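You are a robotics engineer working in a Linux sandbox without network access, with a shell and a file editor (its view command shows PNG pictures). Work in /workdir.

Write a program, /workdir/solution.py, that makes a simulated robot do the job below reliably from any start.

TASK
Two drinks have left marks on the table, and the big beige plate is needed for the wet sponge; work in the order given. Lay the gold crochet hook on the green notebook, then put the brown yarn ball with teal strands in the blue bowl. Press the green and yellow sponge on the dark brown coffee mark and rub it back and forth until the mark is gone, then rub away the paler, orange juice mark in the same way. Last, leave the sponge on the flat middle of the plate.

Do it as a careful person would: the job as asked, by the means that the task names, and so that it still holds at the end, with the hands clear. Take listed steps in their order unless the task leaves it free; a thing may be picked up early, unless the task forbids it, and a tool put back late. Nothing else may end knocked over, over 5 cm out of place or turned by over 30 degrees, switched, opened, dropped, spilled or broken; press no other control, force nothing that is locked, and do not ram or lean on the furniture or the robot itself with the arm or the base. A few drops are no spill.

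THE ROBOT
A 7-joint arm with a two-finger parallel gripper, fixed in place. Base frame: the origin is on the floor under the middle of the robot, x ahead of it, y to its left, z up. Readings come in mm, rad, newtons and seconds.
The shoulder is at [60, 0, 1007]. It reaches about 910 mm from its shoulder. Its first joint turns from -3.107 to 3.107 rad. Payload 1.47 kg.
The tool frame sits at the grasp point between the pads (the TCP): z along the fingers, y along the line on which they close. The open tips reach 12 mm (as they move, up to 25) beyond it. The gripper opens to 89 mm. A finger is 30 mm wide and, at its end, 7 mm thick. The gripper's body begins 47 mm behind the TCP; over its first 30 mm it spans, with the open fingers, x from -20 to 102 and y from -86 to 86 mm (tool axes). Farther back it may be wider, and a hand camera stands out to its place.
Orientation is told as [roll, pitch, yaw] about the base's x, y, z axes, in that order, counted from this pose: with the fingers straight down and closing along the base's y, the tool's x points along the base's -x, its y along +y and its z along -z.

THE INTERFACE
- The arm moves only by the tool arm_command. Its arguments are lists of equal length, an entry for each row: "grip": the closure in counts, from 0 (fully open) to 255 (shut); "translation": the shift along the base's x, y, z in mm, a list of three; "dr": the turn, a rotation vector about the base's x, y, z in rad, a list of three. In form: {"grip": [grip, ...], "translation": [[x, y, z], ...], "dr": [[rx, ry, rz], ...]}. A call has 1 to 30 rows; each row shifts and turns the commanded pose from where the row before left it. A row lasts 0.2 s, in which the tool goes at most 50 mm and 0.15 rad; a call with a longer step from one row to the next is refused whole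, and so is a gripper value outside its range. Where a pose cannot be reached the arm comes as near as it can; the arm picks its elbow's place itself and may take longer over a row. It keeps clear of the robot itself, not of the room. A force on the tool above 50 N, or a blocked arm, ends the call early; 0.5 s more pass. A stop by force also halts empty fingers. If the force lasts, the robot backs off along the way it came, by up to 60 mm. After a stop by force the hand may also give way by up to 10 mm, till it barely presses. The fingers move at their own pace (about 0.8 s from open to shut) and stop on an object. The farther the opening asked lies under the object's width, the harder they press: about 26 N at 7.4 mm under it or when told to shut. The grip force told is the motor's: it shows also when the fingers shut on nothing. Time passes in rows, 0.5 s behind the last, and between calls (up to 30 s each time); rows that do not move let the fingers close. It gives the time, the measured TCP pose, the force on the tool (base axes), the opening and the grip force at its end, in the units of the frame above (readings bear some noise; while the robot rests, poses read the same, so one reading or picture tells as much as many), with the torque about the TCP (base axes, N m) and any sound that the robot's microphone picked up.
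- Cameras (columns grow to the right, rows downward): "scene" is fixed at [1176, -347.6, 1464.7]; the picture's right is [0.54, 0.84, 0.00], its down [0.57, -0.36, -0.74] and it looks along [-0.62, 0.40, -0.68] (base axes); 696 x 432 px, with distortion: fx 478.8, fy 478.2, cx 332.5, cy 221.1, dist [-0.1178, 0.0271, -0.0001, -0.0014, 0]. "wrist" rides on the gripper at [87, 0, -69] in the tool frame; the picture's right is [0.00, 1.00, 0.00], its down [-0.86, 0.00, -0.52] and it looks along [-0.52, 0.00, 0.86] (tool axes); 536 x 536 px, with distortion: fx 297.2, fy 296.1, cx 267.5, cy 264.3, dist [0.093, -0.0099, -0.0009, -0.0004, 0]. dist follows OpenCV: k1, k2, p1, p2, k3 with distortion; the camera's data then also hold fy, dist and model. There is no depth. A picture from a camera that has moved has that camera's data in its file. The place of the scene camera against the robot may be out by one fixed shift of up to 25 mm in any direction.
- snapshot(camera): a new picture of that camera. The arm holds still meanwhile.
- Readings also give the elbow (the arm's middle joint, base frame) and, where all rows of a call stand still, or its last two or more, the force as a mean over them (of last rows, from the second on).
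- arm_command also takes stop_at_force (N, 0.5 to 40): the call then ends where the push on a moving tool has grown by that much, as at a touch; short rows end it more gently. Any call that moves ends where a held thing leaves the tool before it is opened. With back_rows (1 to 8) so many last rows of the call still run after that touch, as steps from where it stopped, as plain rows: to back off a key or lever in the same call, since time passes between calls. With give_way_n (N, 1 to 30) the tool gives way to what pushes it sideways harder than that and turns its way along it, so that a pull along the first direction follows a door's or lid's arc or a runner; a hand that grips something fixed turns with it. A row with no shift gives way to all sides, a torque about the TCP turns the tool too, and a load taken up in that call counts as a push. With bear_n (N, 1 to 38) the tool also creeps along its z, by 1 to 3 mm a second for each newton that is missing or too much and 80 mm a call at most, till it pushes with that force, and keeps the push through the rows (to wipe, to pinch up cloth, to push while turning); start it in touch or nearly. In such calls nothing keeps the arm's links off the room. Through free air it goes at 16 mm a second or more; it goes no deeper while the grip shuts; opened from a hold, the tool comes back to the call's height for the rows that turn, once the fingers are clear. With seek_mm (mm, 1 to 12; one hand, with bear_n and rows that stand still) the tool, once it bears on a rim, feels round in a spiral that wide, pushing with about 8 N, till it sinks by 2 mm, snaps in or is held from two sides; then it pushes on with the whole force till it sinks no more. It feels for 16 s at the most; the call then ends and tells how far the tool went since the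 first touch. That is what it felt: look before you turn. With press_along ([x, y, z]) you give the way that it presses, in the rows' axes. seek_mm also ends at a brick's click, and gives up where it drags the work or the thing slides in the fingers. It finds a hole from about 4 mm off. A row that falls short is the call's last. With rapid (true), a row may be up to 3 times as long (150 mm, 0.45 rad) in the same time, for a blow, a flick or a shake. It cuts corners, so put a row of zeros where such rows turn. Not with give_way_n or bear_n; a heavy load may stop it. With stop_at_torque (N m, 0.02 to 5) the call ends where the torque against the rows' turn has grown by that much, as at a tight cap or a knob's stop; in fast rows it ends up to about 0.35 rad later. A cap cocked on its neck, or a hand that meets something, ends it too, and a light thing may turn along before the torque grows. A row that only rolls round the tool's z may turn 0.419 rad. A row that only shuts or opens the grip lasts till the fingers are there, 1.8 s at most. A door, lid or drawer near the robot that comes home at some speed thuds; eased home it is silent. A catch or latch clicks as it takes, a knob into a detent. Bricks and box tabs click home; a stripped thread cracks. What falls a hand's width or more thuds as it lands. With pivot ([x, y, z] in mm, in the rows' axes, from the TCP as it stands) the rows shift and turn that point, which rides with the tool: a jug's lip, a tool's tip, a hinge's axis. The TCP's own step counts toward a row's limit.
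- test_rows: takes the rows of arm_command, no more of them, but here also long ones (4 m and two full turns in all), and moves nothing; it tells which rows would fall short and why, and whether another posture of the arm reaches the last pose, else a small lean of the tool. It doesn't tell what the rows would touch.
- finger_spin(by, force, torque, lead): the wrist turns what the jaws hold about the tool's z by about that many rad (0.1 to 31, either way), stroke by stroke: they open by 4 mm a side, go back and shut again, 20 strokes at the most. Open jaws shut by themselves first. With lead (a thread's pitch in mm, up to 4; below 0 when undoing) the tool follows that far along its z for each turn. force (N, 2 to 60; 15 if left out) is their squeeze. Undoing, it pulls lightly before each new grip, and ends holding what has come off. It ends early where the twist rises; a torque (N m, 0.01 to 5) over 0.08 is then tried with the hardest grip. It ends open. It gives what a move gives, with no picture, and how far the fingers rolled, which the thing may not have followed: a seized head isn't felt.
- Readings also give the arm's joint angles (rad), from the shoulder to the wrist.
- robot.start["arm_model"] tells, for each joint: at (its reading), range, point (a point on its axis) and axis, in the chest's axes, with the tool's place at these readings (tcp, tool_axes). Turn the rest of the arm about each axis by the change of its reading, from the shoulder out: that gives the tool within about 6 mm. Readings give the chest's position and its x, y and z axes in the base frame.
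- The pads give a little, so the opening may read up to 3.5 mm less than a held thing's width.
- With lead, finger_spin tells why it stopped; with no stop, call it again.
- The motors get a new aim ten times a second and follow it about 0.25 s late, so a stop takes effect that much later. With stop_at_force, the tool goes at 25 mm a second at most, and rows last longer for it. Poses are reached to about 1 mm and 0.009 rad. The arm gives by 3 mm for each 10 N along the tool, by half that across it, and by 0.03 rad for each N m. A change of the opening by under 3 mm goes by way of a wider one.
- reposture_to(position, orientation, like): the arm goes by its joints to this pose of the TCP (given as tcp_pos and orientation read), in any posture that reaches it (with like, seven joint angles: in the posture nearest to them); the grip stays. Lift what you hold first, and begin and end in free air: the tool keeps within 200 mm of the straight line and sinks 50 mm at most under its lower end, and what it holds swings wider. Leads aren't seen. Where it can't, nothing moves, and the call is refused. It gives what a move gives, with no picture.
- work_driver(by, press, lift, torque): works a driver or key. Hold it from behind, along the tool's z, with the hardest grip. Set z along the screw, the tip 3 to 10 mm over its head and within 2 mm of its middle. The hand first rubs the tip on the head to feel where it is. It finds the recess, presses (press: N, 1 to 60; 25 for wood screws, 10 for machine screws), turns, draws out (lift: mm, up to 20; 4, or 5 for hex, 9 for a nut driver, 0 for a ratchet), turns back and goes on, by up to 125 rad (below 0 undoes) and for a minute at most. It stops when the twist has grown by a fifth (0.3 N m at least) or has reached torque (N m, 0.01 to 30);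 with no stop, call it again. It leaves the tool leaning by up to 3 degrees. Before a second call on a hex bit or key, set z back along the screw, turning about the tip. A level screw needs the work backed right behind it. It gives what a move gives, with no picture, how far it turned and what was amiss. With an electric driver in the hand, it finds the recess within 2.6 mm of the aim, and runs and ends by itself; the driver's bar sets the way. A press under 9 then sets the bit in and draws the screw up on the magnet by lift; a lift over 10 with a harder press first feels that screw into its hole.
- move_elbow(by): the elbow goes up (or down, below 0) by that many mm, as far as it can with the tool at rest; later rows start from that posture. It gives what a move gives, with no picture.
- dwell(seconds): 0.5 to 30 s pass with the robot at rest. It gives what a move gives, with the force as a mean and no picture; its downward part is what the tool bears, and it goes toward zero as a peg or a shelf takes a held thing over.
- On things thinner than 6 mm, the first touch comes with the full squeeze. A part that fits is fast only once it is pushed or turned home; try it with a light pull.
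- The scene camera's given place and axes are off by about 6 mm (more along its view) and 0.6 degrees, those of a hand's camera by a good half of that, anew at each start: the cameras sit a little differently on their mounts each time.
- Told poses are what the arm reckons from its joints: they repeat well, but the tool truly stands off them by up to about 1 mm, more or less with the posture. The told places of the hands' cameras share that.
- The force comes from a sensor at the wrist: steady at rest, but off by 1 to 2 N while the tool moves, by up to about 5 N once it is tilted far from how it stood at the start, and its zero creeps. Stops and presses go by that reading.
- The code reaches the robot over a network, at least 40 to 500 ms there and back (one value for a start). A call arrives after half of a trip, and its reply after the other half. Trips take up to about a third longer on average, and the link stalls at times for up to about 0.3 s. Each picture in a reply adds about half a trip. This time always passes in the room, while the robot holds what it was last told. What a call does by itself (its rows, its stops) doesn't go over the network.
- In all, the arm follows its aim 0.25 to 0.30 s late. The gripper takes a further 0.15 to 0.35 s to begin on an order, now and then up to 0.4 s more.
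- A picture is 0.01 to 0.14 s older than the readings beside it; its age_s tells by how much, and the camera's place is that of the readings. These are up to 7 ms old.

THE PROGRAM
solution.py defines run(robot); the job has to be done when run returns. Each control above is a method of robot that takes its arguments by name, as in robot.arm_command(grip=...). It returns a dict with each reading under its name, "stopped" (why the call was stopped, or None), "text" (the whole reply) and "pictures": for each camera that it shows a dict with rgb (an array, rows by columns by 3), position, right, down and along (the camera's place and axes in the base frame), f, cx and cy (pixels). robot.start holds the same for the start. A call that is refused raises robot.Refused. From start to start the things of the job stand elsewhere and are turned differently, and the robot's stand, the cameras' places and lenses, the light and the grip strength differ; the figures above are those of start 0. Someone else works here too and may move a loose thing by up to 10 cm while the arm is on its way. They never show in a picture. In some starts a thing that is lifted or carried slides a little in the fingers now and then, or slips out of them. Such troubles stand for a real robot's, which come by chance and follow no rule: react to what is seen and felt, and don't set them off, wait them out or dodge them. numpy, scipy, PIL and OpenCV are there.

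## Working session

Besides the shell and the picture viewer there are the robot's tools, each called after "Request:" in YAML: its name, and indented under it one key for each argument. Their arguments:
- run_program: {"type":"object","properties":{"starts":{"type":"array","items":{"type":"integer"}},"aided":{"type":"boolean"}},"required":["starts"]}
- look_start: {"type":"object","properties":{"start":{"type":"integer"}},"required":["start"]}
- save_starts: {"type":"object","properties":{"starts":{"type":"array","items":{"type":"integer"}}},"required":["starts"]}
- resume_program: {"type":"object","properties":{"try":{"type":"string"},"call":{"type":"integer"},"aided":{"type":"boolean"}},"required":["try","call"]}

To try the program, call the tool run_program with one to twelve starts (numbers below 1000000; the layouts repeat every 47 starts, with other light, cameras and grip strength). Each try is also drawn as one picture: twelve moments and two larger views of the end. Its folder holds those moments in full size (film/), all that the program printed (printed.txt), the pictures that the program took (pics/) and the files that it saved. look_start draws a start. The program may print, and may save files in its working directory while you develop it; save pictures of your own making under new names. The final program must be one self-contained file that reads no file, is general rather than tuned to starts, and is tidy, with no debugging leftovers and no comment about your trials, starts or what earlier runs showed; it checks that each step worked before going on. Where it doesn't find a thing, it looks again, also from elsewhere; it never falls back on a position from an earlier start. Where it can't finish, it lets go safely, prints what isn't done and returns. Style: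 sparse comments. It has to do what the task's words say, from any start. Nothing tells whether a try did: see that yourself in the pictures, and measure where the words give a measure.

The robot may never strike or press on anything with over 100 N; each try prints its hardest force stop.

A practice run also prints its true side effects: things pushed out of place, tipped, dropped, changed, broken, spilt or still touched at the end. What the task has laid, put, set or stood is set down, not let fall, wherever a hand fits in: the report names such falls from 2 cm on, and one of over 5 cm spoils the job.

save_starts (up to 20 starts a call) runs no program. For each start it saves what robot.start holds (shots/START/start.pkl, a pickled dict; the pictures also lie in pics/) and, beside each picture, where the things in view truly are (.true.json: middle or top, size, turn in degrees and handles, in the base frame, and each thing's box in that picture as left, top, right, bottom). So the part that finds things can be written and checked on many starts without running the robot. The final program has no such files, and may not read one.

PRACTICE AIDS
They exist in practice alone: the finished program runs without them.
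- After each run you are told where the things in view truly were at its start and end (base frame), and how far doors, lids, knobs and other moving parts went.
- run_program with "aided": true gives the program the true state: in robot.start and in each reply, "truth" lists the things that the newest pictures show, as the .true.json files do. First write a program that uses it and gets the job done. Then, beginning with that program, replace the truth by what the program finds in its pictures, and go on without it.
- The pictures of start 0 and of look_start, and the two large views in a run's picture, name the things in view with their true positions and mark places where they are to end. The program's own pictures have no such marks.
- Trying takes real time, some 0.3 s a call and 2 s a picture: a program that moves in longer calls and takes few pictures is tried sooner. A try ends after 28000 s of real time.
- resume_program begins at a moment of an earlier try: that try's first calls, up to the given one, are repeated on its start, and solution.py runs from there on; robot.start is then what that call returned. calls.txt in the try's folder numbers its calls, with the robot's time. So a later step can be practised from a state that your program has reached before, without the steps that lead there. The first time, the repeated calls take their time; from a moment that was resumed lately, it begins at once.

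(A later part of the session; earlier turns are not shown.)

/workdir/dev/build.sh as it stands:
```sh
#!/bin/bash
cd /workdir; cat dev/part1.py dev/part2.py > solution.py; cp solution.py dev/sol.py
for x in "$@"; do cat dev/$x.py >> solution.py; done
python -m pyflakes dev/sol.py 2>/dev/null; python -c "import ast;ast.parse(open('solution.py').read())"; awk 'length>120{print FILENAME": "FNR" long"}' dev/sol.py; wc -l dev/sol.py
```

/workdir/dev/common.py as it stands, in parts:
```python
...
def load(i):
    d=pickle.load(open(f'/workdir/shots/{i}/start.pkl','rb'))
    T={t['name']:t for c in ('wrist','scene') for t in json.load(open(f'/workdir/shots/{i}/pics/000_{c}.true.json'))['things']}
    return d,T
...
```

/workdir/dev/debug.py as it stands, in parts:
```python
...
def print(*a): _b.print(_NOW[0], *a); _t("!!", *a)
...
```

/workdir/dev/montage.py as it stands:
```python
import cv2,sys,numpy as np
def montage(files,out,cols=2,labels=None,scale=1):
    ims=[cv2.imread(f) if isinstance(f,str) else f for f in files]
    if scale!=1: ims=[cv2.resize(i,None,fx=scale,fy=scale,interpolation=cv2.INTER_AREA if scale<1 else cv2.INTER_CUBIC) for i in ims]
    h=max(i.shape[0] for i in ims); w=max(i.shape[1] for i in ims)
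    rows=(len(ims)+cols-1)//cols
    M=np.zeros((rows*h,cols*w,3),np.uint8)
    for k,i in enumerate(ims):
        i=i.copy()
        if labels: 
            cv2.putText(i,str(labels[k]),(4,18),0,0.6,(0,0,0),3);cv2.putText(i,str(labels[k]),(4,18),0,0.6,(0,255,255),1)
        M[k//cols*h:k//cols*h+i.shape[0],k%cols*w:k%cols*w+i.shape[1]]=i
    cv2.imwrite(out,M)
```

Request:
run_program:
  starts: [0,2]

```text
start 0: the program crashed; ended at 0 s after 1 calls; force stops 0; side effects: none; picture: runs/009_start0/film.png
truly, at the start (base frame, mm): crochet hook middle [791.0, -161.0, 754.0], turned 37.0 degrees; pattern notebook middle [862.0, 301.0, 746.0], turned 45.0 degrees; yarn ball middle [761.0, -131.0, 788.0], turned -45.0 degrees; sponge middle [526.0, 140.0, 756.0]; stoneware plate top [761.0, -128.0, 749.0], turned -45.0 degrees
truly, at the end (base frame, mm): crochet hook middle [791.0, -161.0, 754.0], turned 37.0 degrees; pattern notebook middle [862.0, 301.0, 746.0], turned 45.0 degrees; yarn ball middle [761.0, -131.0, 788.0], turned -45.0 degrees; sponge middle [526.0, 140.0, 756.0]; stoneware plate top [761.0, -128.0, 749.0], turned -45.0 degrees
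Traceback (most recent call last):
  File "solution.py", line 961, in run
    try: _run(robot)
         ~~~~^^^^^^^
  File "solution.py", line 928, in run
    job.persist(step)
    ~~~~~~~~~~~^^^^^^
  File "solution.py", line 907, in persist
    return step()
  File "solution.py", line 642, in survey
    thing = eyes.find(name, scene)
  File "solution.py", line 945, in _find2
    _t("   find", name, r and {k: (np.round(v, 2) if k != "marks" else len(v)) for k, v in vars(r).items() if k not in ("ends",)})
                                   ~~~~~~~~^^^^^^
numpy._core._exceptions._UFuncOutputCastingError: Cannot cast ufunc 'multiply' output from dtype('float64') to dtype('bool') with casting rule 'same_kind'

start 2: the program crashed; ended at 0 s after 1 calls; force stops 0; side effects: none; picture: runs/009_start2/film.png
truly, at the start (base frame, mm): crochet hook middle [755.0, -126.0, 754.0], turned 37.0 degrees; pattern notebook middle [824.0, 266.0, 746.0], turned -20.0 degrees; yarn ball middle [725.0, -95.0, 788.0], turned -45.0 degrees; bead bowl top [549.0, 358.0, 747.0], turned -138.0 degrees; sponge middle [500.0, 172.0, 756.0]; stoneware plate top [726.0, -93.0, 749.0], turned -45.0 degrees; dial middle [361.0, 163.0, 788.0], turned to 0.0 degrees (shut 0.0, open 355.0); box lid middle [244.0, 286.0, 837.0], turned -40.0 degrees; kitchen timer middle [361.0, 163.0, 757.0], turned -45.0 degrees; gift box middle [244.0, 286.0, 788.0], turned -40.0 degrees; bead bowl middle [549.0, 358.0, 766.0], turned -138.0 degrees; short crochet spiral middle [624.0, 73.0, 761.0], turned -45.0 degrees; desk lamp middle [418.0, 517.0, 968.0], turned -45.0 degrees; desk lamp switch middle [502.0, 535.0, 762.0], slid to -0.0 (shut 0.0, open 2.0)
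truly, at the end (base frame, mm): crochet hook middle [755.0, -126.0, 754.0], turned 37.0 degrees; pattern notebook middle [824.0, 266.0, 746.0], turned -20.0 degrees; yarn ball middle [725.0, -95.0, 788.0], turned -45.0 degrees; bead bowl top [549.0, 358.0, 747.0], turned -138.0 degrees; sponge middle [500.0, 172.0, 756.0]; stoneware plate top [726.0, -93.0, 749.0], turned -45.0 degrees; dial middle [361.0, 163.0, 788.0], turned to 0.0 degrees (shut 0.0, open 355.0); box lid middle [244.0, 286.0, 837.0], turned -40.0 degrees; kitchen timer middle [361.0, 163.0, 757.0], turned -45.0 degrees; gift box middle [244.0, 286.0, 788.0], turned -40.0 degrees; bead bowl middle [549.0, 358.0, 766.0], turned -138.0 degrees; short crochet spiral middle [624.0, 73.0, 761.0], turned -45.0 degrees; desk lamp middle [418.0, 517.0, 968.0], turned -45.0 degrees; desk lamp switch middle [502.0, 535.0, 762.0], slid to -0.0 (shut 0.0, open 2.0)
truly, parts that move: dial turns from 0 (shut) to 355 (open) degrees: 0 at the start, 0 to 0 on the way, 0 at the end; desk lamp switch slides from 0 (shut) to 2 (open) mm: -0 at the start, -0 to -0 on the way, -0 at the end
Traceback (most recent call last):
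  File "solution.py", line 961, in run
    try: _run(robot)
         ~~~~^^^^^^^
  File "solution.py", line 928, in run
    job.persist(step)
    ~~~~~~~~~~~^^^^^^
  File "solution.py", line 907, in persist
    return step()
  File "solution.py", line 642, in survey
    thing = eyes.find(name, scene)
  File "solution.py", line 945, in _find2
    _t("   find", name, r and {k: (np.round(v, 2) if k != "marks" else len(v)) for k, v in vars(r).items() if k not in ("ends",)})
                                   ~~~~~~~~^^^^^^
numpy._core._exceptions._UFuncOutputCastingError: Cannot cast ufunc 'multiply' output from dtype('float64') to dtype('bool') with casting rule 'same_kind'
```

```bash
cd /workdir && sed -i 's/np.round(v, 2) if k != "marks" else len(v)/np.round(np.array(v, float), 2) if k != "marks" else len(v)/; s/_t("   find", name, r and {k: \(.*\) for k, v in vars(r).items() if k not in ("ends",)})/_t("   find", name, r and " ".join(k + "=" + str(\1) for k, v in vars(r).items() if k not in ("ends",)))/' dev/debug.py && grep -n '"   find"' dev/debug.py && dev/build.sh debug
```

```text
13:        _t("   find", name, r and " ".join(k + "=" + str((np.round(np.array(v, float), 2) if k != "marks" else len(v))) for k, v in vars(r).items() if k not in ("ends",)))
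932 dev/sol.py
```

Request:
run_program:
  starts: [0]

```text
start 0: the program ran to its end; ended at 274 s after 149 calls; force stops 0; side effects: none; picture: runs/010_start0/film.png
truly, at the start (base frame, mm): crochet hook middle [791.0, -161.0, 754.0], turned 37.0 degrees; pattern notebook middle [862.0, 301.0, 746.0], turned 45.0 degrees; yarn ball middle [761.0, -131.0, 788.0], turned -45.0 degrees; sponge middle [526.0, 140.0, 756.0]; stoneware plate top [761.0, -128.0, 749.0], turned -45.0 degrees
truly, at the end (base frame, mm): crochet hook middle [866.0, 303.0, 756.0], turned -8.0 degrees; pattern notebook middle [862.0, 301.0, 746.0], turned 45.0 degrees; yarn ball middle [575.0, 366.0, 786.0], turned 30.0 degrees; sponge middle [760.0, -128.0, 765.0]; stoneware plate top [761.0, -128.0, 749.0], turned -45.0 degrees; short crochet spiral middle [659.0, 37.0, 761.0], turned -45.0 degrees; stoneware plate middle [761.0, -128.0, 753.0], turned -45.0 degrees; stitch chart middle [850.0, -235.0, 740.0], its own corners [[743.0, -240.0, 740.0], [847.0, -343.0, 740.0], [958.0, -231.0, 740.0], [854.0, -128.0, 740.0]], 100% lying open; phone stand cradle middle [933.0, 35.0, 814.0], turned to 0.0 degrees (shut 0.0, open -50.0); dial middle [396.0, 127.0, 788.0], turned to 0.0 degrees (shut 0.0, open 355.0); kitchen timer middle [396.0, 127.0, 757.0], turned -45.0 degrees; phone stand arm middle [959.0, 60.0, 796.0], turned to 0.0 degrees (shut -35.0, open 15.0); phone stand swivel middle [947.0, 48.0, 749.0], turned to -0.0 degrees (shut -180.0, open 180.0); phone stand middle [947.0, 48.0, 742.0], turned -45.0 degrees
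truly, parts that move: dial turns from 0 (shut) to 355 (open) degrees: 0 at the start, 0 to 0 on the way, 0 at the end; phone stand cradle turns from 0 (shut) to -50 (open) degrees: 0 at the start, 0 to 0 on the way, 0 at the end; phone stand arm turns from -35 (shut) to 15 (open) degrees: 0 at the start, 0 to 0 on the way, 0 at the end; phone stand swivel turns from -180 (shut) to 180 (open) degrees: -0 at the start, -0 to -0 on the way, -0 at the end; desk lamp switch slides from 0 (shut) to 2 (open) mm: -0 at the start, -0 to -0 on the way, -0 at the end
274.1 Done.
```

View /workdir/runs/010_start0/film.png

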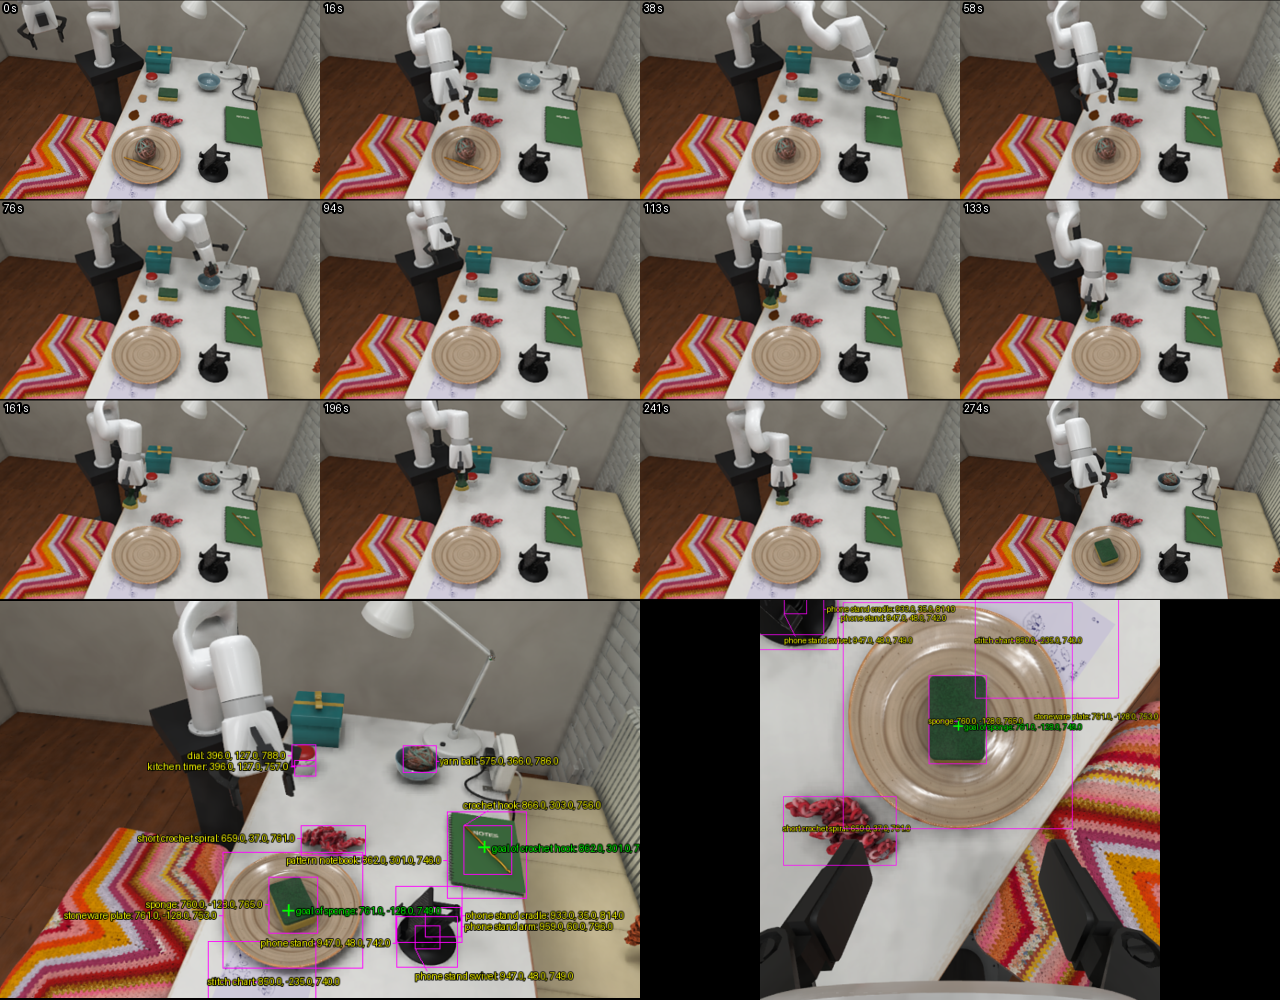

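```bash
cd /workdir && grep -E "PIC|residue|!!|find (hook|ball|sponge|marks)" runs/010_start0/trace.txt | cut -c1-150 | head -70
```

```text
   find sponge centre=[519.7 160.6 772. ] sides=[93.  67.4] angle=0.9 miss=0.03 whole=1.0
   find marks centre=[497.2   3.9 740. ] marks=2 whole=1.0
   find ball centre=[ 757.4 -112.1  788. ] radius=39.77 seen=0.86 whole=1.0
PIC 0 mount [0.9 1.4 0.5] 2 table 740.0
PIC 1 mount [0.8 1.  0.4] 4 table 740.0
   find hook centre=[ 788.4 -161.1  758.4] covered=87.0 angle=0.65 length=158.33 whole=1.0
PIC 2 mount [0.6 1.2 0.4] 6 table 739.8
   find marks centre=[507.  -17.8 739.8] marks=2 whole=1.0
PIC 3 mount [0.7 1.3 0.3] 8 table 739.8
   find hook centre=[ 790.1 -162.   757.1] covered=132.0 angle=0.65 length=153.0 whole=1.0
   find ball centre=[ 760.4 -131.5  787.8] radius=38.54 seen=0.95 whole=1.0
PIC 4 mount [0.9 1.4 0.4] 10 table 739.8
   find hook centre=[ 789.6 -162.   757. ] covered=156.0 angle=0.65 length=153.57 whole=1.0
PIC 5 mount [0.9 1.5 0.5] 12 table 739.8
   find hook centre=[ 789.8 -162.   757.1] covered=156.0 angle=0.65 length=154.22 whole=1.0
PIC 6 mount [0.9 1.5 0.5] 12 table 739.8
PIC 7 mount [1.  1.6 0.5] 14 table 739.8
   find hook centre=[866.4 302.5 755.8] covered=159.0 angle=3.0 length=154.36 whole=1.0
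PIC 8 mount [0.9 1.6 0.6] 15 table 739.8
   find ball centre=[ 760.2 -132.8  787.8] radius=39.21 seen=0.98 whole=1.0
PIC 9 mount [0.9 1.5 0.6] 17 table 739.8
   find ball centre=[ 760.3 -132.   787.8] radius=39.92 seen=1.0 whole=1.0
PIC 10 mount [0.9 1.5 0.6] 19 table 739.8
   find ball centre=[ 760.2 -132.   787.8] radius=40.76 seen=1.0 whole=1.0
PIC 11 mount [0.9 1.5 0.6] 19 table 739.8
PIC 12 mount [0.9 1.6 0.6] 21 table 739.8
   find ball centre=[575.2 366.  785.8] radius=40.06 seen=0.99 whole=1.0
PIC 13 mount [0.9 1.6 0.6] 23 table 739.8
PIC 14 mount [0.9 1.6 0.7] 25 table 739.8
   find sponge centre=[526.  140.4 771.8] sides=[93.7 64.2] angle=0.89 miss=0.03 whole=1.0
PIC 15 mount [0.9 1.7 0.6] 27 table 739.8
   find sponge centre=[526.2 141.  771.8] sides=[93.1 63.8] angle=0.89 miss=0.03 whole=1.0
PIC 16 mount [0.9 1.7 0.6] 29 table 739.8
   find sponge centre=[526.6 141.2 771.8] sides=[93.5 63.8] angle=0.89 miss=0.03 whole=1.0
PIC 17 mount [0.9 1.7 0.6] 29 table 739.8
   residue coffee 4 0
PIC 18 mount [0.9 1.7 0.6] 29 table 739.8
   residue juice 4 0
PIC 19 mount [0.9 1.7 0.6] 29 table 739.8
PIC 20 mount [0.9 1.7 0.6] 30 table 739.8
   find sponge centre=[ 760.6 -128.9  780.8] sides=[93.9 64.1] angle=2.95 miss=0.03 whole=1.0
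PIC 21 mount [0.9 1.8 0.6] 32 table 739.8
   find ball centre=[575.8 365.9 785.8] radius=39.87 seen=1.0 whole=1.0
PIC 22 mount [0.9 1.8 0.6] 34 table 739.8
   find hook centre=[866.  302.9 755.8] covered=153.0 angle=3.0 length=152.84 whole=1.0
PIC 23 mount [0.9 1.8 0.7] 35 table 739.8
   find sponge centre=[ 760.6 -129.7  780.8] sides=[93.3 63.8] angle=2.95 miss=0.03 whole=1.0
!! Done.
```

```bash
cd /workdir && cp dev/sol.py dev/sol_v1.py && grep -E "bear_n|changed" runs/010_start0/trace.txt | cut -c1-150 | sed 's/{.stop_at_force.: /S/; s/{.bear_n.: /B/' | cut -c1-120
```

```text
 t 28.5 26 S3} [739.4, -200.9, 780.1] [0.0, 0.545, -2.487] F [0.3, 0.4, 0.6] o 22.4 0.1 stopped in row 17: the force on 
 t 47.4 21 S3} [801.5, 311.9, 782.6] [0.002, 0.536, 3.009] F [-0.3, 0.3, 0.7] o 5.6 24.9 stopped in row 11: the force on
 t 81.7 21 S2} [572.3, 357.7, 801.9] [0.0, 0.394, -2.03] F [0.3, 0.1, -0.2] o 43.0 20.9 stopped in row 12: the force on 
 t 119.1 20 S2} [543.7, -60.8, 785.9] [0.005, 0.25, 2.412] F [0.0, 0.6, 1.0] o 28.0 13.3 stopped in row 9: the force on 
 t 125.7 30 B8.0} [546.1, -62.0, 773.7] [0.002, 0.248, 2.41] F [-3.8, 3.1, 9.4] o 29.0 16.1 
 t 135.5 21 S2} [544.2, -61.2, 785.0] [0.002, 0.249, 2.414] F [0.0, 0.5, 1.1] o 28.0 13.8 stopped in row 10: the force o
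 t 142.1 30 B8.0} [546.6, -62.3, 773.7] [0.002, 0.249, 2.414] F [-4.4, 2.4, 9.3] o 29.0 16.1 
 t 151.8 21 S2} [543.9, -60.6, 785.1] [0.002, 0.251, 2.413] F [-0.5, 0.5, 0.9] o 28.0 13.8 stopped in row 10: the force 
 t 158.4 30 B8.0} [546.6, -62.6, 773.7] [0.0, 0.251, 2.413] F [-4.6, 2.9, 9.1] o 29.0 15.4 
 t 168.2 20 S2} [544.1, -60.9, 785.0] [0.002, 0.251, 2.413] F [-0.7, 0.3, 1.0] o 28.0 13.5 stopped in row 10: the force 
 t 174.8 30 B8.0} [546.4, -61.7, 773.9] [-0.002, 0.248, 2.412] F [-4.7, 2.7, 8.6] o 29.0 15.9 
 t 186.0 20 S2} [466.2, 28.9, 784.7] [0.002, 0.245, 2.609] F [-0.4, 0.4, 0.7] o 28.0 13.0 stopped in row 10: the force o
 t 192.6 30 B8.0} [468.3, 28.5, 773.7] [0.0, 0.245, 2.609] F [-4.6, 2.8, 9.3] o 29.0 15.8 
 t 202.2 21 S2} [466.0, 28.9, 785.4] [0.007, 0.248, 2.616] F [-0.5, 0.6, 1.0] o 28.0 13.1 stopped in row 9: the force on
 t 208.8 30 B8.0} [468.4, 28.0, 773.9] [0.004, 0.251, 2.614] F [-4.8, 2.3, 9.4] o 29.0 15.9 
 t 218.4 21 S2} [466.0, 29.1, 785.4] [0.007, 0.249, 2.604] F [-0.2, 0.5, 0.9] o 28.0 13.0 stopped in row 9: the force on
 t 225.0 30 B8.0} [467.6, 27.3, 773.5] [0.0, 0.248, 2.608] F [-4.7, 1.9, 9.6] o 29.0 15.5 
 t 234.7 21 S2} [466.1, 29.6, 785.2] [0.005, 0.249, 2.606] F [-0.2, 0.2, 0.7] o 28.0 13.6 stopped in row 10: the force o
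 t 241.3 30 B8.0} [467.5, 28.4, 773.7] [0.004, 0.249, 2.606] F [-5.2, 2.4, 9.1] o 29.0 15.9 
 t 255.8 20 S2} [759.4, -129.3, 793.5] [0.002, 0.248, 2.959] F [-0.6, 0.6, 1.5] o 28.0 13.8 stopped in row 11: the force
```

Request:
run_program:
  starts: [2,8,22,23,17,31]

```text
start 2: the program ran to its end; ended at 308 s after 171 calls; force stops 0; side effects: none; picture: runs/011_start2/film.png
truly, at the start (base frame, mm): crochet hook middle [755.0, -126.0, 754.0], turned 37.0 degrees; pattern notebook middle [824.0, 266.0, 746.0], turned -20.0 degrees; yarn ball middle [725.0, -95.0, 788.0], turned -45.0 degrees; bead bowl top [549.0, 358.0, 747.0], turned -138.0 degrees; sponge middle [500.0, 172.0, 756.0]; stoneware plate top [726.0, -93.0, 749.0], turned -45.0 degrees; dial middle [361.0, 163.0, 788.0], turned to 0.0 degrees (shut 0.0, open 355.0); box lid middle [244.0, 286.0, 837.0], turned -40.0 degrees; kitchen timer middle [361.0, 163.0, 757.0], turned -45.0 degrees; gift box middle [244.0, 286.0, 788.0], turned -40.0 degrees; bead bowl middle [549.0, 358.0, 766.0], turned -138.0 degrees; short crochet spiral middle [624.0, 73.0, 761.0], turned -45.0 degrees; desk lamp middle [418.0, 517.0, 968.0], turned -45.0 degrees; desk lamp switch middle [502.0, 535.0, 762.0], slid to -0.0 (shut 0.0, open 2.0)
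truly, at the end (base frame, mm): crochet hook middle [829.0, 266.0, 756.0], turned 30.0 degrees; pattern notebook middle [824.0, 266.0, 746.0], turned -20.0 degrees; yarn ball middle [549.0, 362.0, 786.0], turned 28.0 degrees; sponge middle [724.0, -93.0, 765.0]; stoneware plate top [726.0, -93.0, 749.0], turned -45.0 degrees; stoneware plate middle [726.0, -93.0, 753.0], turned -45.0 degrees; short crochet spiral middle [624.0, 73.0, 761.0], turned -45.0 degrees; stitch chart middle [815.0, -200.0, 740.0], its own corners [[707.0, -205.0, 740.0], [811.0, -307.0, 740.0], [922.0, -195.0, 740.0], [819.0, -93.0, 740.0]], 100% lying open; phone stand cradle middle [897.0, 70.0, 814.0], turned to 0.0 degrees (shut 0.0, open -50.0); dial middle [361.0, 163.0, 788.0], turned to 0.0 degrees (shut 0.0, open 355.0); kitchen timer middle [361.0, 163.0, 757.0], turned -45.0 degrees; phone stand arm middle [924.0, 96.0, 796.0], turned to 0.0 degrees (shut -35.0, open 15.0); phone stand swivel middle [912.0, 83.0, 749.0], turned to -0.0 degrees (shut -180.0, open 180.0); phone stand middle [912.0, 83.0, 742.0], turned -45.0 degrees
truly, parts that move: dial turns from 0 (shut) to 355 (open) degrees: 0 at the start, 0 to 0 on the way, 0 at the end; desk lamp switch slides from 0 (shut) to 2 (open) mm: -0 at the start, -0 to -0 on the way, -0 at the end; phone stand cradle turns from 0 (shut) to -50 (open) degrees: 0 at the start, 0 to 0 on the way, 0 at the end; phone stand arm turns from -35 (shut) to 15 (open) degrees: 0 at the start, 0 to 0 on the way, 0 at the end; phone stand swivel turns from -180 (shut) to 180 (open) degrees: -0 at the start, -0 to -0 on the way, -0 at the end
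38.5 Trying again: the hook has slipped out of the fingers.
308.2 Done.

start 8: the program ran to its end; ended at 279 s after 149 calls; force stops 0; side effects: none; picture: runs/011_start8/film.png
truly, at the start (base frame, mm): crochet hook middle [445.0, -623.0, 754.0], turned -8.0 degrees; pattern notebook middle [771.0, -400.0, 746.0], turned -113.0 degrees; yarn ball middle [445.0, -581.0, 788.0], turned -90.0 degrees; bead bowl top [585.0, -106.0, 747.0], turned 73.0 degrees; sponge middle [470.0, -270.0, 756.0]; stoneware plate top [447.0, -579.0, 749.0], turned -90.0 degrees; dial middle [370.0, -140.0, 788.0], turned to 0.0 degrees (shut 0.0, open 355.0); bead bowl middle [585.0, -106.0, 766.0], turned 73.0 degrees; kitchen timer middle [370.0, -140.0, 757.0], turned -90.0 degrees; box lid middle [375.0, 30.0, 837.0], turned -85.0 degrees; short crochet spiral middle [492.0, -390.0, 761.0], turned -90.0 degrees; gift box middle [375.0, 30.0, 788.0], turned -85.0 degrees; desk lamp middle [661.0, 70.0, 968.0], turned -90.0 degrees; desk lamp switch middle [733.0, 23.0, 762.0], slid to -0.0 (shut 0.0, open 2.0); desk lamp plug middle [847.0, -80.0, 810.0], turned -90.0 degrees
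truly, at the end (base frame, mm): crochet hook middle [772.0, -404.0, 756.0], turned -29.0 degrees; pattern notebook middle [771.0, -400.0, 746.0], turned -113.0 degrees; yarn ball middle [586.0, -107.0, 786.0], turned -20.0 degrees; sponge middle [445.0, -576.0, 765.0]; stoneware plate top [447.0, -579.0, 749.0], turned -90.0 degrees; short crochet spiral middle [492.0, -390.0, 761.0], turned -90.0 degrees; stoneware plate middle [447.0, -579.0, 753.0], turned -90.0 degrees; stitch chart middle [434.0, -718.0, 740.0], its own corners [[355.0, -645.0, 740.0], [356.0, -791.0, 740.0], [514.0, -790.0, 740.0], [513.0, -644.0, 740.0]], 100% lying open; phone stand cradle middle [684.0, -585.0, 814.0], turned to 0.0 degrees (shut 0.0, open -50.0); dial middle [370.0, -140.0, 788.0], turned to 0.0 degrees (shut 0.0, open 355.0); kitchen timer middle [370.0, -140.0, 757.0], turned -90.0 degrees; phone stand arm middle [721.0, -586.0, 796.0], turned to 0.0 degrees (shut -35.0, open 15.0); phone stand swivel middle [703.0, -586.0, 749.0], turned to -0.0 degrees (shut -180.0, open 180.0); phone stand middle [703.0, -586.0, 742.0], turned -90.0 degrees
truly, parts that move: dial turns from 0 (shut) to 355 (open) degrees: 0 at the start, 0 to 0 on the way, 0 at the end; desk lamp switch slides from 0 (shut) to 2 (open) mm: -0 at the start, -0 to -0 on the way, -0 at the end; phone stand cradle turns from 0 (shut) to -50 (open) degrees: 0 at the start, 0 to 0 on the way, 0 at the end; phone stand arm turns from -35 (shut) to 15 (open) degrees: 0 at the start, 0 to 0 on the way, 0 at the end; phone stand swivel turns from -180 (shut) to 180 (open) degrees: -0 at the start, -0 to -0 on the way, -0 at the end
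278.8 Done.

start 22: the program ran to its end; ended at 521 s after 315 calls; force stops 0; side effects: none; picture: runs/011_start22/film.png
truly, at the start (base frame, mm): crochet hook middle [445.0, -623.0, 754.0], turned -8.0 degrees; pattern notebook middle [774.0, -386.0, 746.0], turned 84.0 degrees; yarn ball middle [445.0, -581.0, 788.0], turned -90.0 degrees; bead bowl top [540.0, -97.0, 747.0], turned -77.0 degrees; sponge middle [467.0, -282.0, 756.0]; stoneware plate top [447.0, -579.0, 749.0], turned -90.0 degrees; short crochet spiral middle [492.0, -390.0, 761.0], turned -90.0 degrees; dial middle [370.0, -140.0, 788.0], turned to 0.0 degrees (shut 0.0, open 355.0); kitchen timer middle [370.0, -140.0, 757.0], turned -90.0 degrees; stoneware plate middle [447.0, -579.0, 753.0], turned -90.0 degrees; bead bowl middle [540.0, -97.0, 766.0], turned -77.0 degrees; phone stand cradle middle [684.0, -585.0, 814.0], turned to 0.0 degrees (shut 0.0, open -50.0); box lid middle [375.0, 30.0, 837.0], turned -85.0 degrees
truly, at the end (base frame, mm): crochet hook middle [774.0, -383.0, 756.0], turned -28.0 degrees; pattern notebook middle [774.0, -386.0, 746.0], turned 84.0 degrees; yarn ball middle [546.0, -97.0, 786.0], turned -15.0 degrees; sponge middle [468.0, -279.0, 756.0]; stoneware plate top [447.0, -579.0, 749.0], turned -90.0 degrees; short crochet spiral middle [492.0, -390.0, 761.0], turned -90.0 degrees; dial middle [370.0, -140.0, 788.0], turned to 0.0 degrees (shut 0.0, open 355.0); kitchen timer middle [370.0, -140.0, 757.0], turned -90.0 degrees; bead bowl middle [540.0, -97.0, 766.0], turned -77.0 degrees; box lid middle [375.0, 30.0, 837.0], turned -85.0 degrees; gift box middle [375.0, 30.0, 788.0], turned -85.0 degrees; stoneware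 plate middle [447.0, -579.0, 753.0], turned -90.0 degrees; phone stand cradle middle [684.0, -585.0, 814.0], turned to 0.0 degrees (shut 0.0, open -50.0); desk lamp switch middle [733.0, 23.0, 762.0], slid to -0.0 (shut 0.0, open 2.0); phone stand swivel middle [703.0, -586.0, 749.0], turned to -0.0 degrees (shut -180.0, open 180.0); phone stand middle [703.0, -586.0, 742.0], turned -90.0 degrees
truly, parts that move: dial turns from 0 (shut) to 355 (open) degrees: 0 at the start, 0 to 0 on the way, 0 at the end; phone stand cradle turns from 0 (shut) to -50 (open) degrees: 0 at the start, 0 to 0 on the way, 0 at the end; phone stand arm turns from -35 (shut) to 15 (open) degrees: 0 at the start, 0 to 0 on the way, 0 at the end; phone stand swivel turns from -180 (shut) to 180 (open) degrees: -0 at the start, -0 to -0 on the way, -0 at the end; desk lamp switch slides from 0 (shut) to 2 (open) mm: -0 at the start, -0 to -0 on the way, -0 at the end
43.7 Trying again: the hook has slipped out of the fingers.
75.9 Trying again: the hook has slipped out of the fingers.
93.0 Trying again: the fingers have missed the hook.
117.6 Trying again: the hook has slipped out of the fingers.
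364.1 Trying again: the arm does not get to its goal.
370.8 Trying again: the arm does not get to its goal.
409.5 Trying again: the arm does not get to its goal.
416.2 Trying again: the arm does not get to its goal.
455.0 Trying again: the arm does not get to its goal.
461.7 Trying again: the arm does not get to its goal.
503.0 Trying again: the arm does not get to its goal.
509.4 Trying again: the arm does not get to its goal.
521.2 Stopped, as the arm does not get to its goal. Not done: leave the sponge on the plate, check the result.

start 23: the program ran to its end; ended at 287 s after 149 calls; force stops 0; side effects: none; picture: runs/011_start23/film.png
truly, at the start (base frame, mm): crochet hook middle [623.0, 495.0, 754.0], turned 82.0 degrees; pattern notebook middle [410.0, 745.0, 746.0], turned 101.0 degrees; yarn ball middle [580.0, 495.0, 788.0], turned 0.0 degrees; bead bowl top [188.0, 702.0, 747.0], turned 168.0 degrees; sponge middle [237.0, 518.0, 756.0]; stoneware plate top [579.0, 497.0, 749.0], turned 0.0 degrees; box lid middle [-30.0, 425.0, 837.0], turned 5.0 degrees; gift box middle [-30.0, 425.0, 788.0], turned 5.0 degrees; dial middle [140.0, 420.0, 788.0], turned to 0.0 degrees (shut 0.0, open 355.0); kitchen timer middle [140.0, 420.0, 757.0], turned 0.0 degrees; desk lamp middle [-70.0, 711.0, 968.0], turned 0.0 degrees; bead bowl middle [188.0, 702.0, 766.0], turned 168.0 degrees; desk lamp switch middle [-23.0, 783.0, 762.0], slid to -0.0 (shut 0.0, open 2.0)
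truly, at the end (base frame, mm): crochet hook middle [408.0, 750.0, 756.0], turned 48.0 degrees; pattern notebook middle [410.0, 745.0, 746.0], turned 101.0 degrees; yarn ball middle [186.0, 707.0, 786.0], turned 54.0 degrees; sponge middle [579.0, 498.0, 765.0]; stoneware plate top [579.0, 497.0, 749.0], turned 0.0 degrees; stoneware plate middle [579.0, 497.0, 753.0], turned 0.0 degrees; short crochet spiral middle [390.0, 542.0, 761.0], turned 0.0 degrees; stitch chart middle [718.0, 484.0, 740.0], its own corners [[645.0, 405.0, 740.0], [791.0, 406.0, 740.0], [790.0, 564.0, 740.0], [644.0, 563.0, 740.0]], 100% lying open; phone stand cradle middle [585.0, 734.0, 814.0], turned to 0.0 degrees (shut 0.0, open -50.0); dial middle [140.0, 420.0, 788.0], turned to 0.0 degrees (shut 0.0, open 355.0); kitchen timer middle [140.0, 420.0, 757.0], turned 0.0 degrees; phone stand arm middle [586.0, 771.0, 796.0], turned to 0.0 degrees (shut -35.0, open 15.0); phone stand swivel middle [586.0, 753.0, 749.0], turned to -0.0 degrees (shut -180.0, open 180.0); phone stand middle [586.0, 753.0, 742.0], turned 0.0 degrees; bead bowl middle [188.0, 702.0, 766.0], turned 168.0 degrees
truly, parts that move: dial turns from 0 (shut) to 355 (open) degrees: 0 at the start, 0 to 0 on the way, 0 at the end; desk lamp switch slides from 0 (shut) to 2 (open) mm: -0 at the start, -0 to -0 on the way, -0 at the end; phone stand cradle turns from 0 (shut) to -50 (open) degrees: 0 at the start, 0 to 0 on the way, 0 at the end; phone stand arm turns from -35 (shut) to 15 (open) degrees: 0 at the start, 0 to 0 on the way, 0 at the end; phone stand swivel turns from -180 (shut) to 180 (open) degrees: -0 at the start, -0 to -0 on the way, -0 at the end
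287.1 Done.

start 17: the program ran to its end; ended at 287 s after 149 calls; force stops 0; side effects: none; picture: runs/011_start17/film.png
truly, at the start (base frame, mm): crochet hook middle [623.0, 445.0, 754.0], turned 82.0 degrees; pattern notebook middle [421.0, 740.0, 746.0], turned 173.0 degrees; yarn ball middle [580.0, 445.0, 788.0], turned 0.0 degrees; bead bowl top [158.0, 683.0, 747.0], turned -102.0 degrees; sponge middle [194.0, 498.0, 756.0]; stoneware plate top [579.0, 447.0, 749.0], turned 0.0 degrees; box lid middle [-30.0, 375.0, 837.0], turned 5.0 degrees; gift box middle [-30.0, 375.0, 788.0], turned 5.0 degrees; dial middle [140.0, 370.0, 788.0], turned to 0.0 degrees (shut 0.0, open 355.0); kitchen timer middle [140.0, 370.0, 757.0], turned 0.0 degrees; desk lamp middle [-70.0, 661.0, 968.0], turned 0.0 degrees
truly, at the end (base frame, mm): crochet hook middle [418.0, 743.0, 756.0], turned 65.0 degrees; pattern notebook middle [421.0, 740.0, 746.0], turned 173.0 degrees; yarn ball middle [156.0, 686.0, 786.0], turned 66.0 degrees; sponge middle [578.0, 447.0, 765.0]; stoneware plate top [579.0, 447.0, 749.0], turned 0.0 degrees; stoneware plate middle [579.0, 447.0, 753.0], turned 0.0 degrees; short crochet spiral middle [390.0, 492.0, 761.0], turned 0.0 degrees; stitch chart middle [718.0, 434.0, 740.0], its own corners [[645.0, 355.0, 740.0], [791.0, 356.0, 740.0], [790.0, 514.0, 740.0], [644.0, 513.0, 740.0]], 100% lying open; phone stand cradle middle [585.0, 684.0, 814.0], turned to 0.0 degrees (shut 0.0, open -50.0); dial middle [140.0, 370.0, 788.0], turned to 0.0 degrees (shut 0.0, open 355.0); kitchen timer middle [140.0, 370.0, 757.0], turned 0.0 degrees; phone stand arm middle [586.0, 721.0, 796.0], turned to 0.0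 degrees (shut -35.0, open 15.0); phone stand swivel middle [586.0, 703.0, 749.0], turned to -0.0 degrees (shut -180.0, open 180.0); phone stand middle [586.0, 703.0, 742.0], turned 0.0 degrees
truly, parts that move: dial turns from 0 (shut) to 355 (open) degrees: 0 at the start, 0 to 0 on the way, 0 at the end; phone stand cradle turns from 0 (shut) to -50 (open) degrees: 0 at the start, 0 to 0 on the way, 0 at the end; phone stand arm turns from -35 (shut) to 15 (open) degrees: 0 at the start, 0 to 0 on the way, 0 at the end; phone stand swivel turns from -180 (shut) to 180 (open) degrees: -0 at the start, -0 to -0 on the way, -0 at the end; desk lamp switch slides from 0 (shut) to 2 (open) mm: -0 at the start, -0 to -0 on the way, -0 at the end
286.7 Done.

start 31: the program ran to its end; ended at 279 s after 149 calls; force stops 0; side effects: none; picture: runs/011_start31/film.png
truly, at the start (base frame, mm): crochet hook middle [445.0, -623.0, 754.0], turned -8.0 degrees; pattern notebook middle [806.0, -362.0, 746.0], turned 108.0 degrees; yarn ball middle [445.0, -580.0, 788.0], turned -90.0 degrees; bead bowl top [684.0, -116.0, 747.0], turned -2.0 degrees; sponge middle [480.0, -213.0, 756.0]; stoneware plate top [447.0, -579.0, 749.0], turned -90.0 degrees
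truly, at the end (base frame, mm): crochet hook middle [808.0, -360.0, 756.0], turned -20.0 degrees; pattern notebook middle [806.0, -362.0, 746.0], turned 108.0 degrees; yarn ball middle [689.0, -112.0, 786.0], turned -16.0 degrees; sponge middle [447.0, -578.0, 765.0]; stoneware plate top [447.0, -579.0, 749.0], turned -90.0 degrees; short crochet spiral middle [492.0, -390.0, 761.0], turned -90.0 degrees; stoneware plate middle [447.0, -579.0, 753.0], turned -90.0 degrees; stitch chart middle [434.0, -718.0, 740.0], its own corners [[355.0, -645.0, 740.0], [356.0, -791.0, 740.0], [514.0, -790.0, 740.0], [513.0, -644.0, 740.0]], 100% lying open; phone stand cradle middle [684.0, -585.0, 814.0], turned to 0.0 degrees (shut 0.0, open -50.0); dial middle [370.0, -140.0, 788.0], turned to 0.0 degrees (shut 0.0, open 355.0); kitchen timer middle [370.0, -140.0, 757.0], turned -90.0 degrees; phone stand arm middle [721.0, -586.0, 796.0], turned to 0.0 degrees (shut -35.0, open 15.0); phone stand swivel middle [703.0, -586.0, 749.0], turned to -0.0 degrees (shut -180.0, open 180.0); phone stand middle [703.0, -586.0, 742.0], turned -90.0 degrees
truly, parts that move: dial turns from 0 (shut) to 355 (open) degrees: 0 at the start, 0 to 0 on the way, 0 at the end; phone stand cradle turns from 0 (shut) to -50 (open) degrees: 0 at the start, 0 to 0 on the way, 0 at the end; phone stand arm turns from -35 (shut) to 15 (open) degrees: 0 at the start, 0 to 0 on the way, 0 at the end; phone stand swivel turns from -180 (shut) to 180 (open) degrees: -0 at the start, -0 to -0 on the way, -0 at the end; desk lamp switch slides from 0 (shut) to 2 (open) mm: -0 at the start, -0 to -0 on the way, -0 at the end
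278.7 Done.
```

```bash
cd /workdir; f=runs/011_start22/trace.txt; n=$(grep -n "does not get" $f | head -1 | cut -d: -f1); sed -n "$((n-12)),$((n+1))p" $f | cut -c1-140; echo; awk '/^ t/{t=$2} t>26 && t<95' $f | grep -vE "find (plate|note|bowl|ball)|PIC" | sed 's/{.stop_at_force.: /S/' | cut -c1-135 | grep -E "!!|find| o [0-9]\.|o 1[0-9]|stopped" | head -40
```

```text
 t 355.8 3  [328.9, -175.2, 876.7] [-0.005, 0.249, 1.806] F [-0.4, 0.1, -0.7] o 27.9 13.4 
PIC 35 mount [-0.6 -2.6  6.6] 58 table 739.0
   residue juice 4 0
 t 358.5 9  [381.8, -480.0, 891.1] [0.0, 0.541, 2.159] F [-0.2, 0.2, -1.1] o 27.9 13.0 
PIC 36 mount [-0.6 -2.6  6.6] 58 table 739.0
   find plate centre=[ 445.8 -577.8  765. ] radius=130.0 seen=0.41 whole=1.0
   find plate centre=[ 445.8 -577.8  765. ] radius=130.0 seen=0.41 whole=1.0
 t 360.5 4  [414.1, -528.9, 882.1] [0.0, 0.394, 2.164] F [-0.4, 0.0, -0.8] o 27.6 13.0 
 t 361.4 2  [413.6, -528.9, 882.1] [0.0, 0.394, 2.162] F [-0.6, -0.1, -1.0] o 27.6 13.7 
 t 362.3 2  [413.6, -528.9, 882.1] [0.0, 0.394, 2.164] F [-0.5, 0.0, -1.0] o 27.6 13.5 
 t 363.2 2  [413.6, -528.9, 882.1] [0.0, 0.394, 2.164] F [-0.5, 0.0, -1.0] o 27.6 13.6 
 t 364.1 2  [413.6, -528.9, 882.1] [0.0, 0.394, 2.164] F [-0.5, -0.2, -1.0] o 27.6 13.2 
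!! Trying again: the arm does not get to its goal.
 t 365.3 2  [380.5, -480.4, 891.5] [-0.005, 0.539, 2.154] F [-0.6, -0.2, -1.1] o 27.6 13.4 

 t 27.6 24 S3} [379.4, -615.1, 779.8] [0.001, 0.54, 2.995] F [-0.3, 0.5, 0.3] o 22.0 0.0 stopped in row 15: the force on the tool chang
 t 29.9 1  [379.2, -615.0, 780.6] [0.002, 0.539, 3.002] F [-0.2, -0.1, -0.5] o 5.5 26.8 
 t 31.1 2  [379.2, -615.0, 780.6] [0.002, 0.539, 3.004] F [-0.3, -0.1, -0.3] o 5.5 26.5 
 t 32.6 4  [363.8, -612.4, 806.2] [0.002, 0.539, 3.002] F [-0.3, -0.3, -0.6] o 5.5 26.7 
 t 34.4 5  [363.9, -612.4, 930.7] [0.0, 0.537, 3.002] F [-0.2, -0.2, -0.4] o 5.5 27.0 
 t 37.8 13  [707.4, -356.7, 930.7] [-0.002, 0.543, 2.702] F [-0.2, -0.1, -0.7] o 5.5 26.9 
 t 39.6 2  [717.3, -352.8, 874.2] [0.005, 0.545, 2.65] F [-0.3, -0.2, -0.6] o 5.5 26.8 
 t 40.8 2  [718.3, -353.2, 841.6] [-0.005, 0.543, 2.644] F [-0.4, -0.4, -0.1] o 5.5 27.3 
 t 43.7 11 S4} [716.5, -352.9, 789.2] [-0.002, 0.533, 2.646] F [-0.2, -0.3, -0.4] o 0.0 21.1 
!! Trying again: the hook has slipped out of the fingers.
 t 44.6 5  [716.1, -352.7, 788.7] [-0.002, 0.533, 2.644] F [-0.5, 0.0, -0.5] o 0.0 20.7 stopped in row 1: the held thing left the tool;
 t 46.5 5  [696.4, -342.7, 838.6] [-0.002, 0.533, 2.646] F [-0.5, -0.3, -0.5] o 0.0 21.2 
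   find hook None
   find hook None
   find hook centre=[ 739.9 -367.9  755. ] covered=81.0 angle=2.65 length=76.57 whole=0.0
   find hook centre=[ 773.6 -384.6  755. ] covered=159.0 angle=2.65 length=153.67 whole=1.0
   find hook centre=[ 773.8 -384.8  755. ] covered=153.0 angle=2.65 length=151.85 whole=1.0
   find hook centre=[ 774.  -384.3  755. ] covered=153.0 angle=2.65 length=151.65 whole=1.0
 t 68.7 24 S3} [717.3, -354.8, 782.4] [-0.004, 0.538, 2.651] F [-0.6, 0.1, 0.0] o 22.8 0.1 stopped in row 11: the force on the tool cha
 t 70.9 1  [717.4, -354.8, 783.1] [-0.004, 0.538, 2.651] F [-0.4, -0.1, -0.7] o 5.5 26.7 
 t 72.0 2  [717.4, -354.8, 783.1] [-0.004, 0.538, 2.651] F [-0.4, -0.2, -0.8] o 5.5 26.2 
 t 73.3 3  [703.2, -347.2, 808.7] [-0.004, 0.541, 2.651] F [-0.5, 0.0, -0.9] o 5.5 26.5 
 t 75.9 5  [703.5, -347.0, 931.7] [-0.004, 0.541, 2.651] F [-0.5, -0.2, -0.6] o 0.0 22.6 stopped in row 5: the held thing left the tool
!! Trying again: the hook has slipped out of the fingers.
   find hook centre=[ 711.  -345.8  748.5] covered=156.0 angle=2.6 length=151.34 whole=1.0
   find hook centre=[ 711.8 -347.3  748.5] covered=156.0 angle=2.6 length=151.18 whole=1.0
   find hook centre=[ 712.8 -348.2  748.5] covered=156.0 angle=2.61 length=151.7 whole=1.0
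   find hook centre=[ 711.6 -347.5  748.5] covered=156.0 angle=2.61 length=151.57 whole=1.0
 t 89.7 23 S3} [656.4, -313.9, 774.0] [0.0, 0.536, 2.602] F [-1.0, -0.1, -0.4] o 22.4 0.1 stopped in row 5: the force on the tool chang
 t 91.9 1  [656.5, -313.9, 775.1] [0.002, 0.538, 2.604] F [-0.5, -0.2, -0.9] o 0.0 22.4 
 t 93.0 2  [656.5, -313.9, 775.1] [0.002, 0.538, 2.604] F [-0.4, -0.2, -0.9] o 0.0 22.9 
!! Trying again: the fingers have missed the hook.
 t 94.7 5  [635.8, -302.3, 823.1] [0.002, 0.536, 2.604] F [-0.5, -0.1, -0.8] o 0.0 22.6 
```

```bash
cd /workdir && cat > dev/show.py <<'EOF'
import sys,pickle,numpy as np;sys.path.insert(0,'/workdir/dev')
from montage import montage
L=pickle.load(open(f'/workdir/runs/{sys.argv[1]}/log.pkl','rb'));K=[int(k) for k in sys.argv[2].split(',')]
montage([L[k]['picture']['rgb'][...,::-1] for k in K],'/workdir/viz/a.png',min(len(K),4),[f"{k} t{L[k]['state']['t']}" for k in K],float(sys.argv[3]) if len(sys.argv)>3 else .55)
EOF
python - <<'EOF'
import pickle,numpy as np
np.set_printoptions(precision=2,suppress=True)
L=pickle.load(open('runs/011_start22/log.pkl','rb'))
for k in list(range(0,38,3))+[35,36,37]: s=L[k]['state'];print(k,s['t'],s['joint angles'],s['elbow'])
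print(L[36]['state']['text'][:300])
EOF
grep -n "36[0-4]\.[0-9]" runs/011_start22/calls.txt | cut -c1-260 | head -3; grep -n PIC runs/011_start22/trace.txt | sed -n 14,17p | cut -c1-20;  python dev/show.py 011_start22 13,14,15,16
```

```text
0 7.0 [-1.192, 0.086, 0.37, 2.018, -0.061, 0.503, 0.037] [104.8, -61.9, 1294.8]
3 15.0 [-1.311, 0.339, 0.302, 1.951, -0.237, 0.333, 0.161] [112.0, -136.1, 1267.0]
6 37.8 [-0.754, 0.649, 0.311, 1.485, -0.262, 0.501, 0.08] [228.9, -137.0, 1210.1]
9 57.5 [-0.845, 0.482, 0.368, 1.756, -0.253, 0.401, 0.077] [193.0, -121.0, 1243.9]
12 77.3 [-0.764, 0.6, 0.312, 1.562, -0.243, 0.469, 0.059] [221.0, -131.0, 1220.2]
15 84.2 [-0.588, 0.51, 0.077, 1.991, -0.389, 0.112, 0.384] [218.8, -100.9, 1236.9]
18 101.8 [-0.648, 0.492, 0.147, 1.843, -0.251, 0.274, 0.222] [212.0, -105.0, 1241.0]
21 121.4 [-0.641, 0.442, 0.134, 1.92, -0.25, 0.248, 0.234] [202.1, -97.0, 1249.9]
24 154.1 [-0.672, 0.588, 0.199, 1.56, -0.124, 0.466, -0.01] [227.1, -120.0, 1222.0]
27 160.7 [-1.0, 0.602, 0.017, 1.63, -0.016, 0.606, 0.01] [173.9, -175.9, 1219.0]
30 196.7 [-1.414, -0.981, 0.632, 2.904, 0.894, 0.703, -0.62] [56.0, 222.1, 1204.9]
33 203.1 [-2.335, -0.586, 1.805, 2.332, 0.782, 0.595, 0.091] [216.0, 89.0, 1244.0]
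36 358.5 [-3.056, -0.438, 2.096, 2.171, 1.038, 0.335, -0.757] [211.9, -33.0, 1260.9]
35 355.8 [-1.513, -0.972, 1.107, 2.784, 0.888, 0.916, 0.195] [93.0, 231.1, 1192.0]
36 358.5 [-3.056, -0.438, 2.096, 2.171, 1.038, 0.335, -0.757] [211.9, -33.0, 1260.9]
37 365.3 [-2.806, -1.216, 1.538, 2.129, 1.684, 1.059, -0.934] [336.1, 41.0, 1110.0]
t: 358.5
tcp_pos: [381.8, -480.0, 891.1]
orientation: [0.0, 0.541, 2.159]
ft_force: [-0.2, 0.2, -1.1]
ft_torque: [-0.1, -0.07, 0.0]
opening: 27.9
grasp_force: 13.0
joint angles: [-3.056, -0.438, 2.096, 2.171, 1.038, 0.335, -0.757]
elbow: [211.9, -33.0, 1260.9]
joints allow a turn about the tool's z 
202:202 360.5 s arm_command
203:203 361.4 s arm_command
204:204 362.3 s arm_command
82:PIC 13 mount [-0.
87:PIC 14 mount [-0.
90:PIC 15 mount [-0.
101:PIC 16 mount [-0
```

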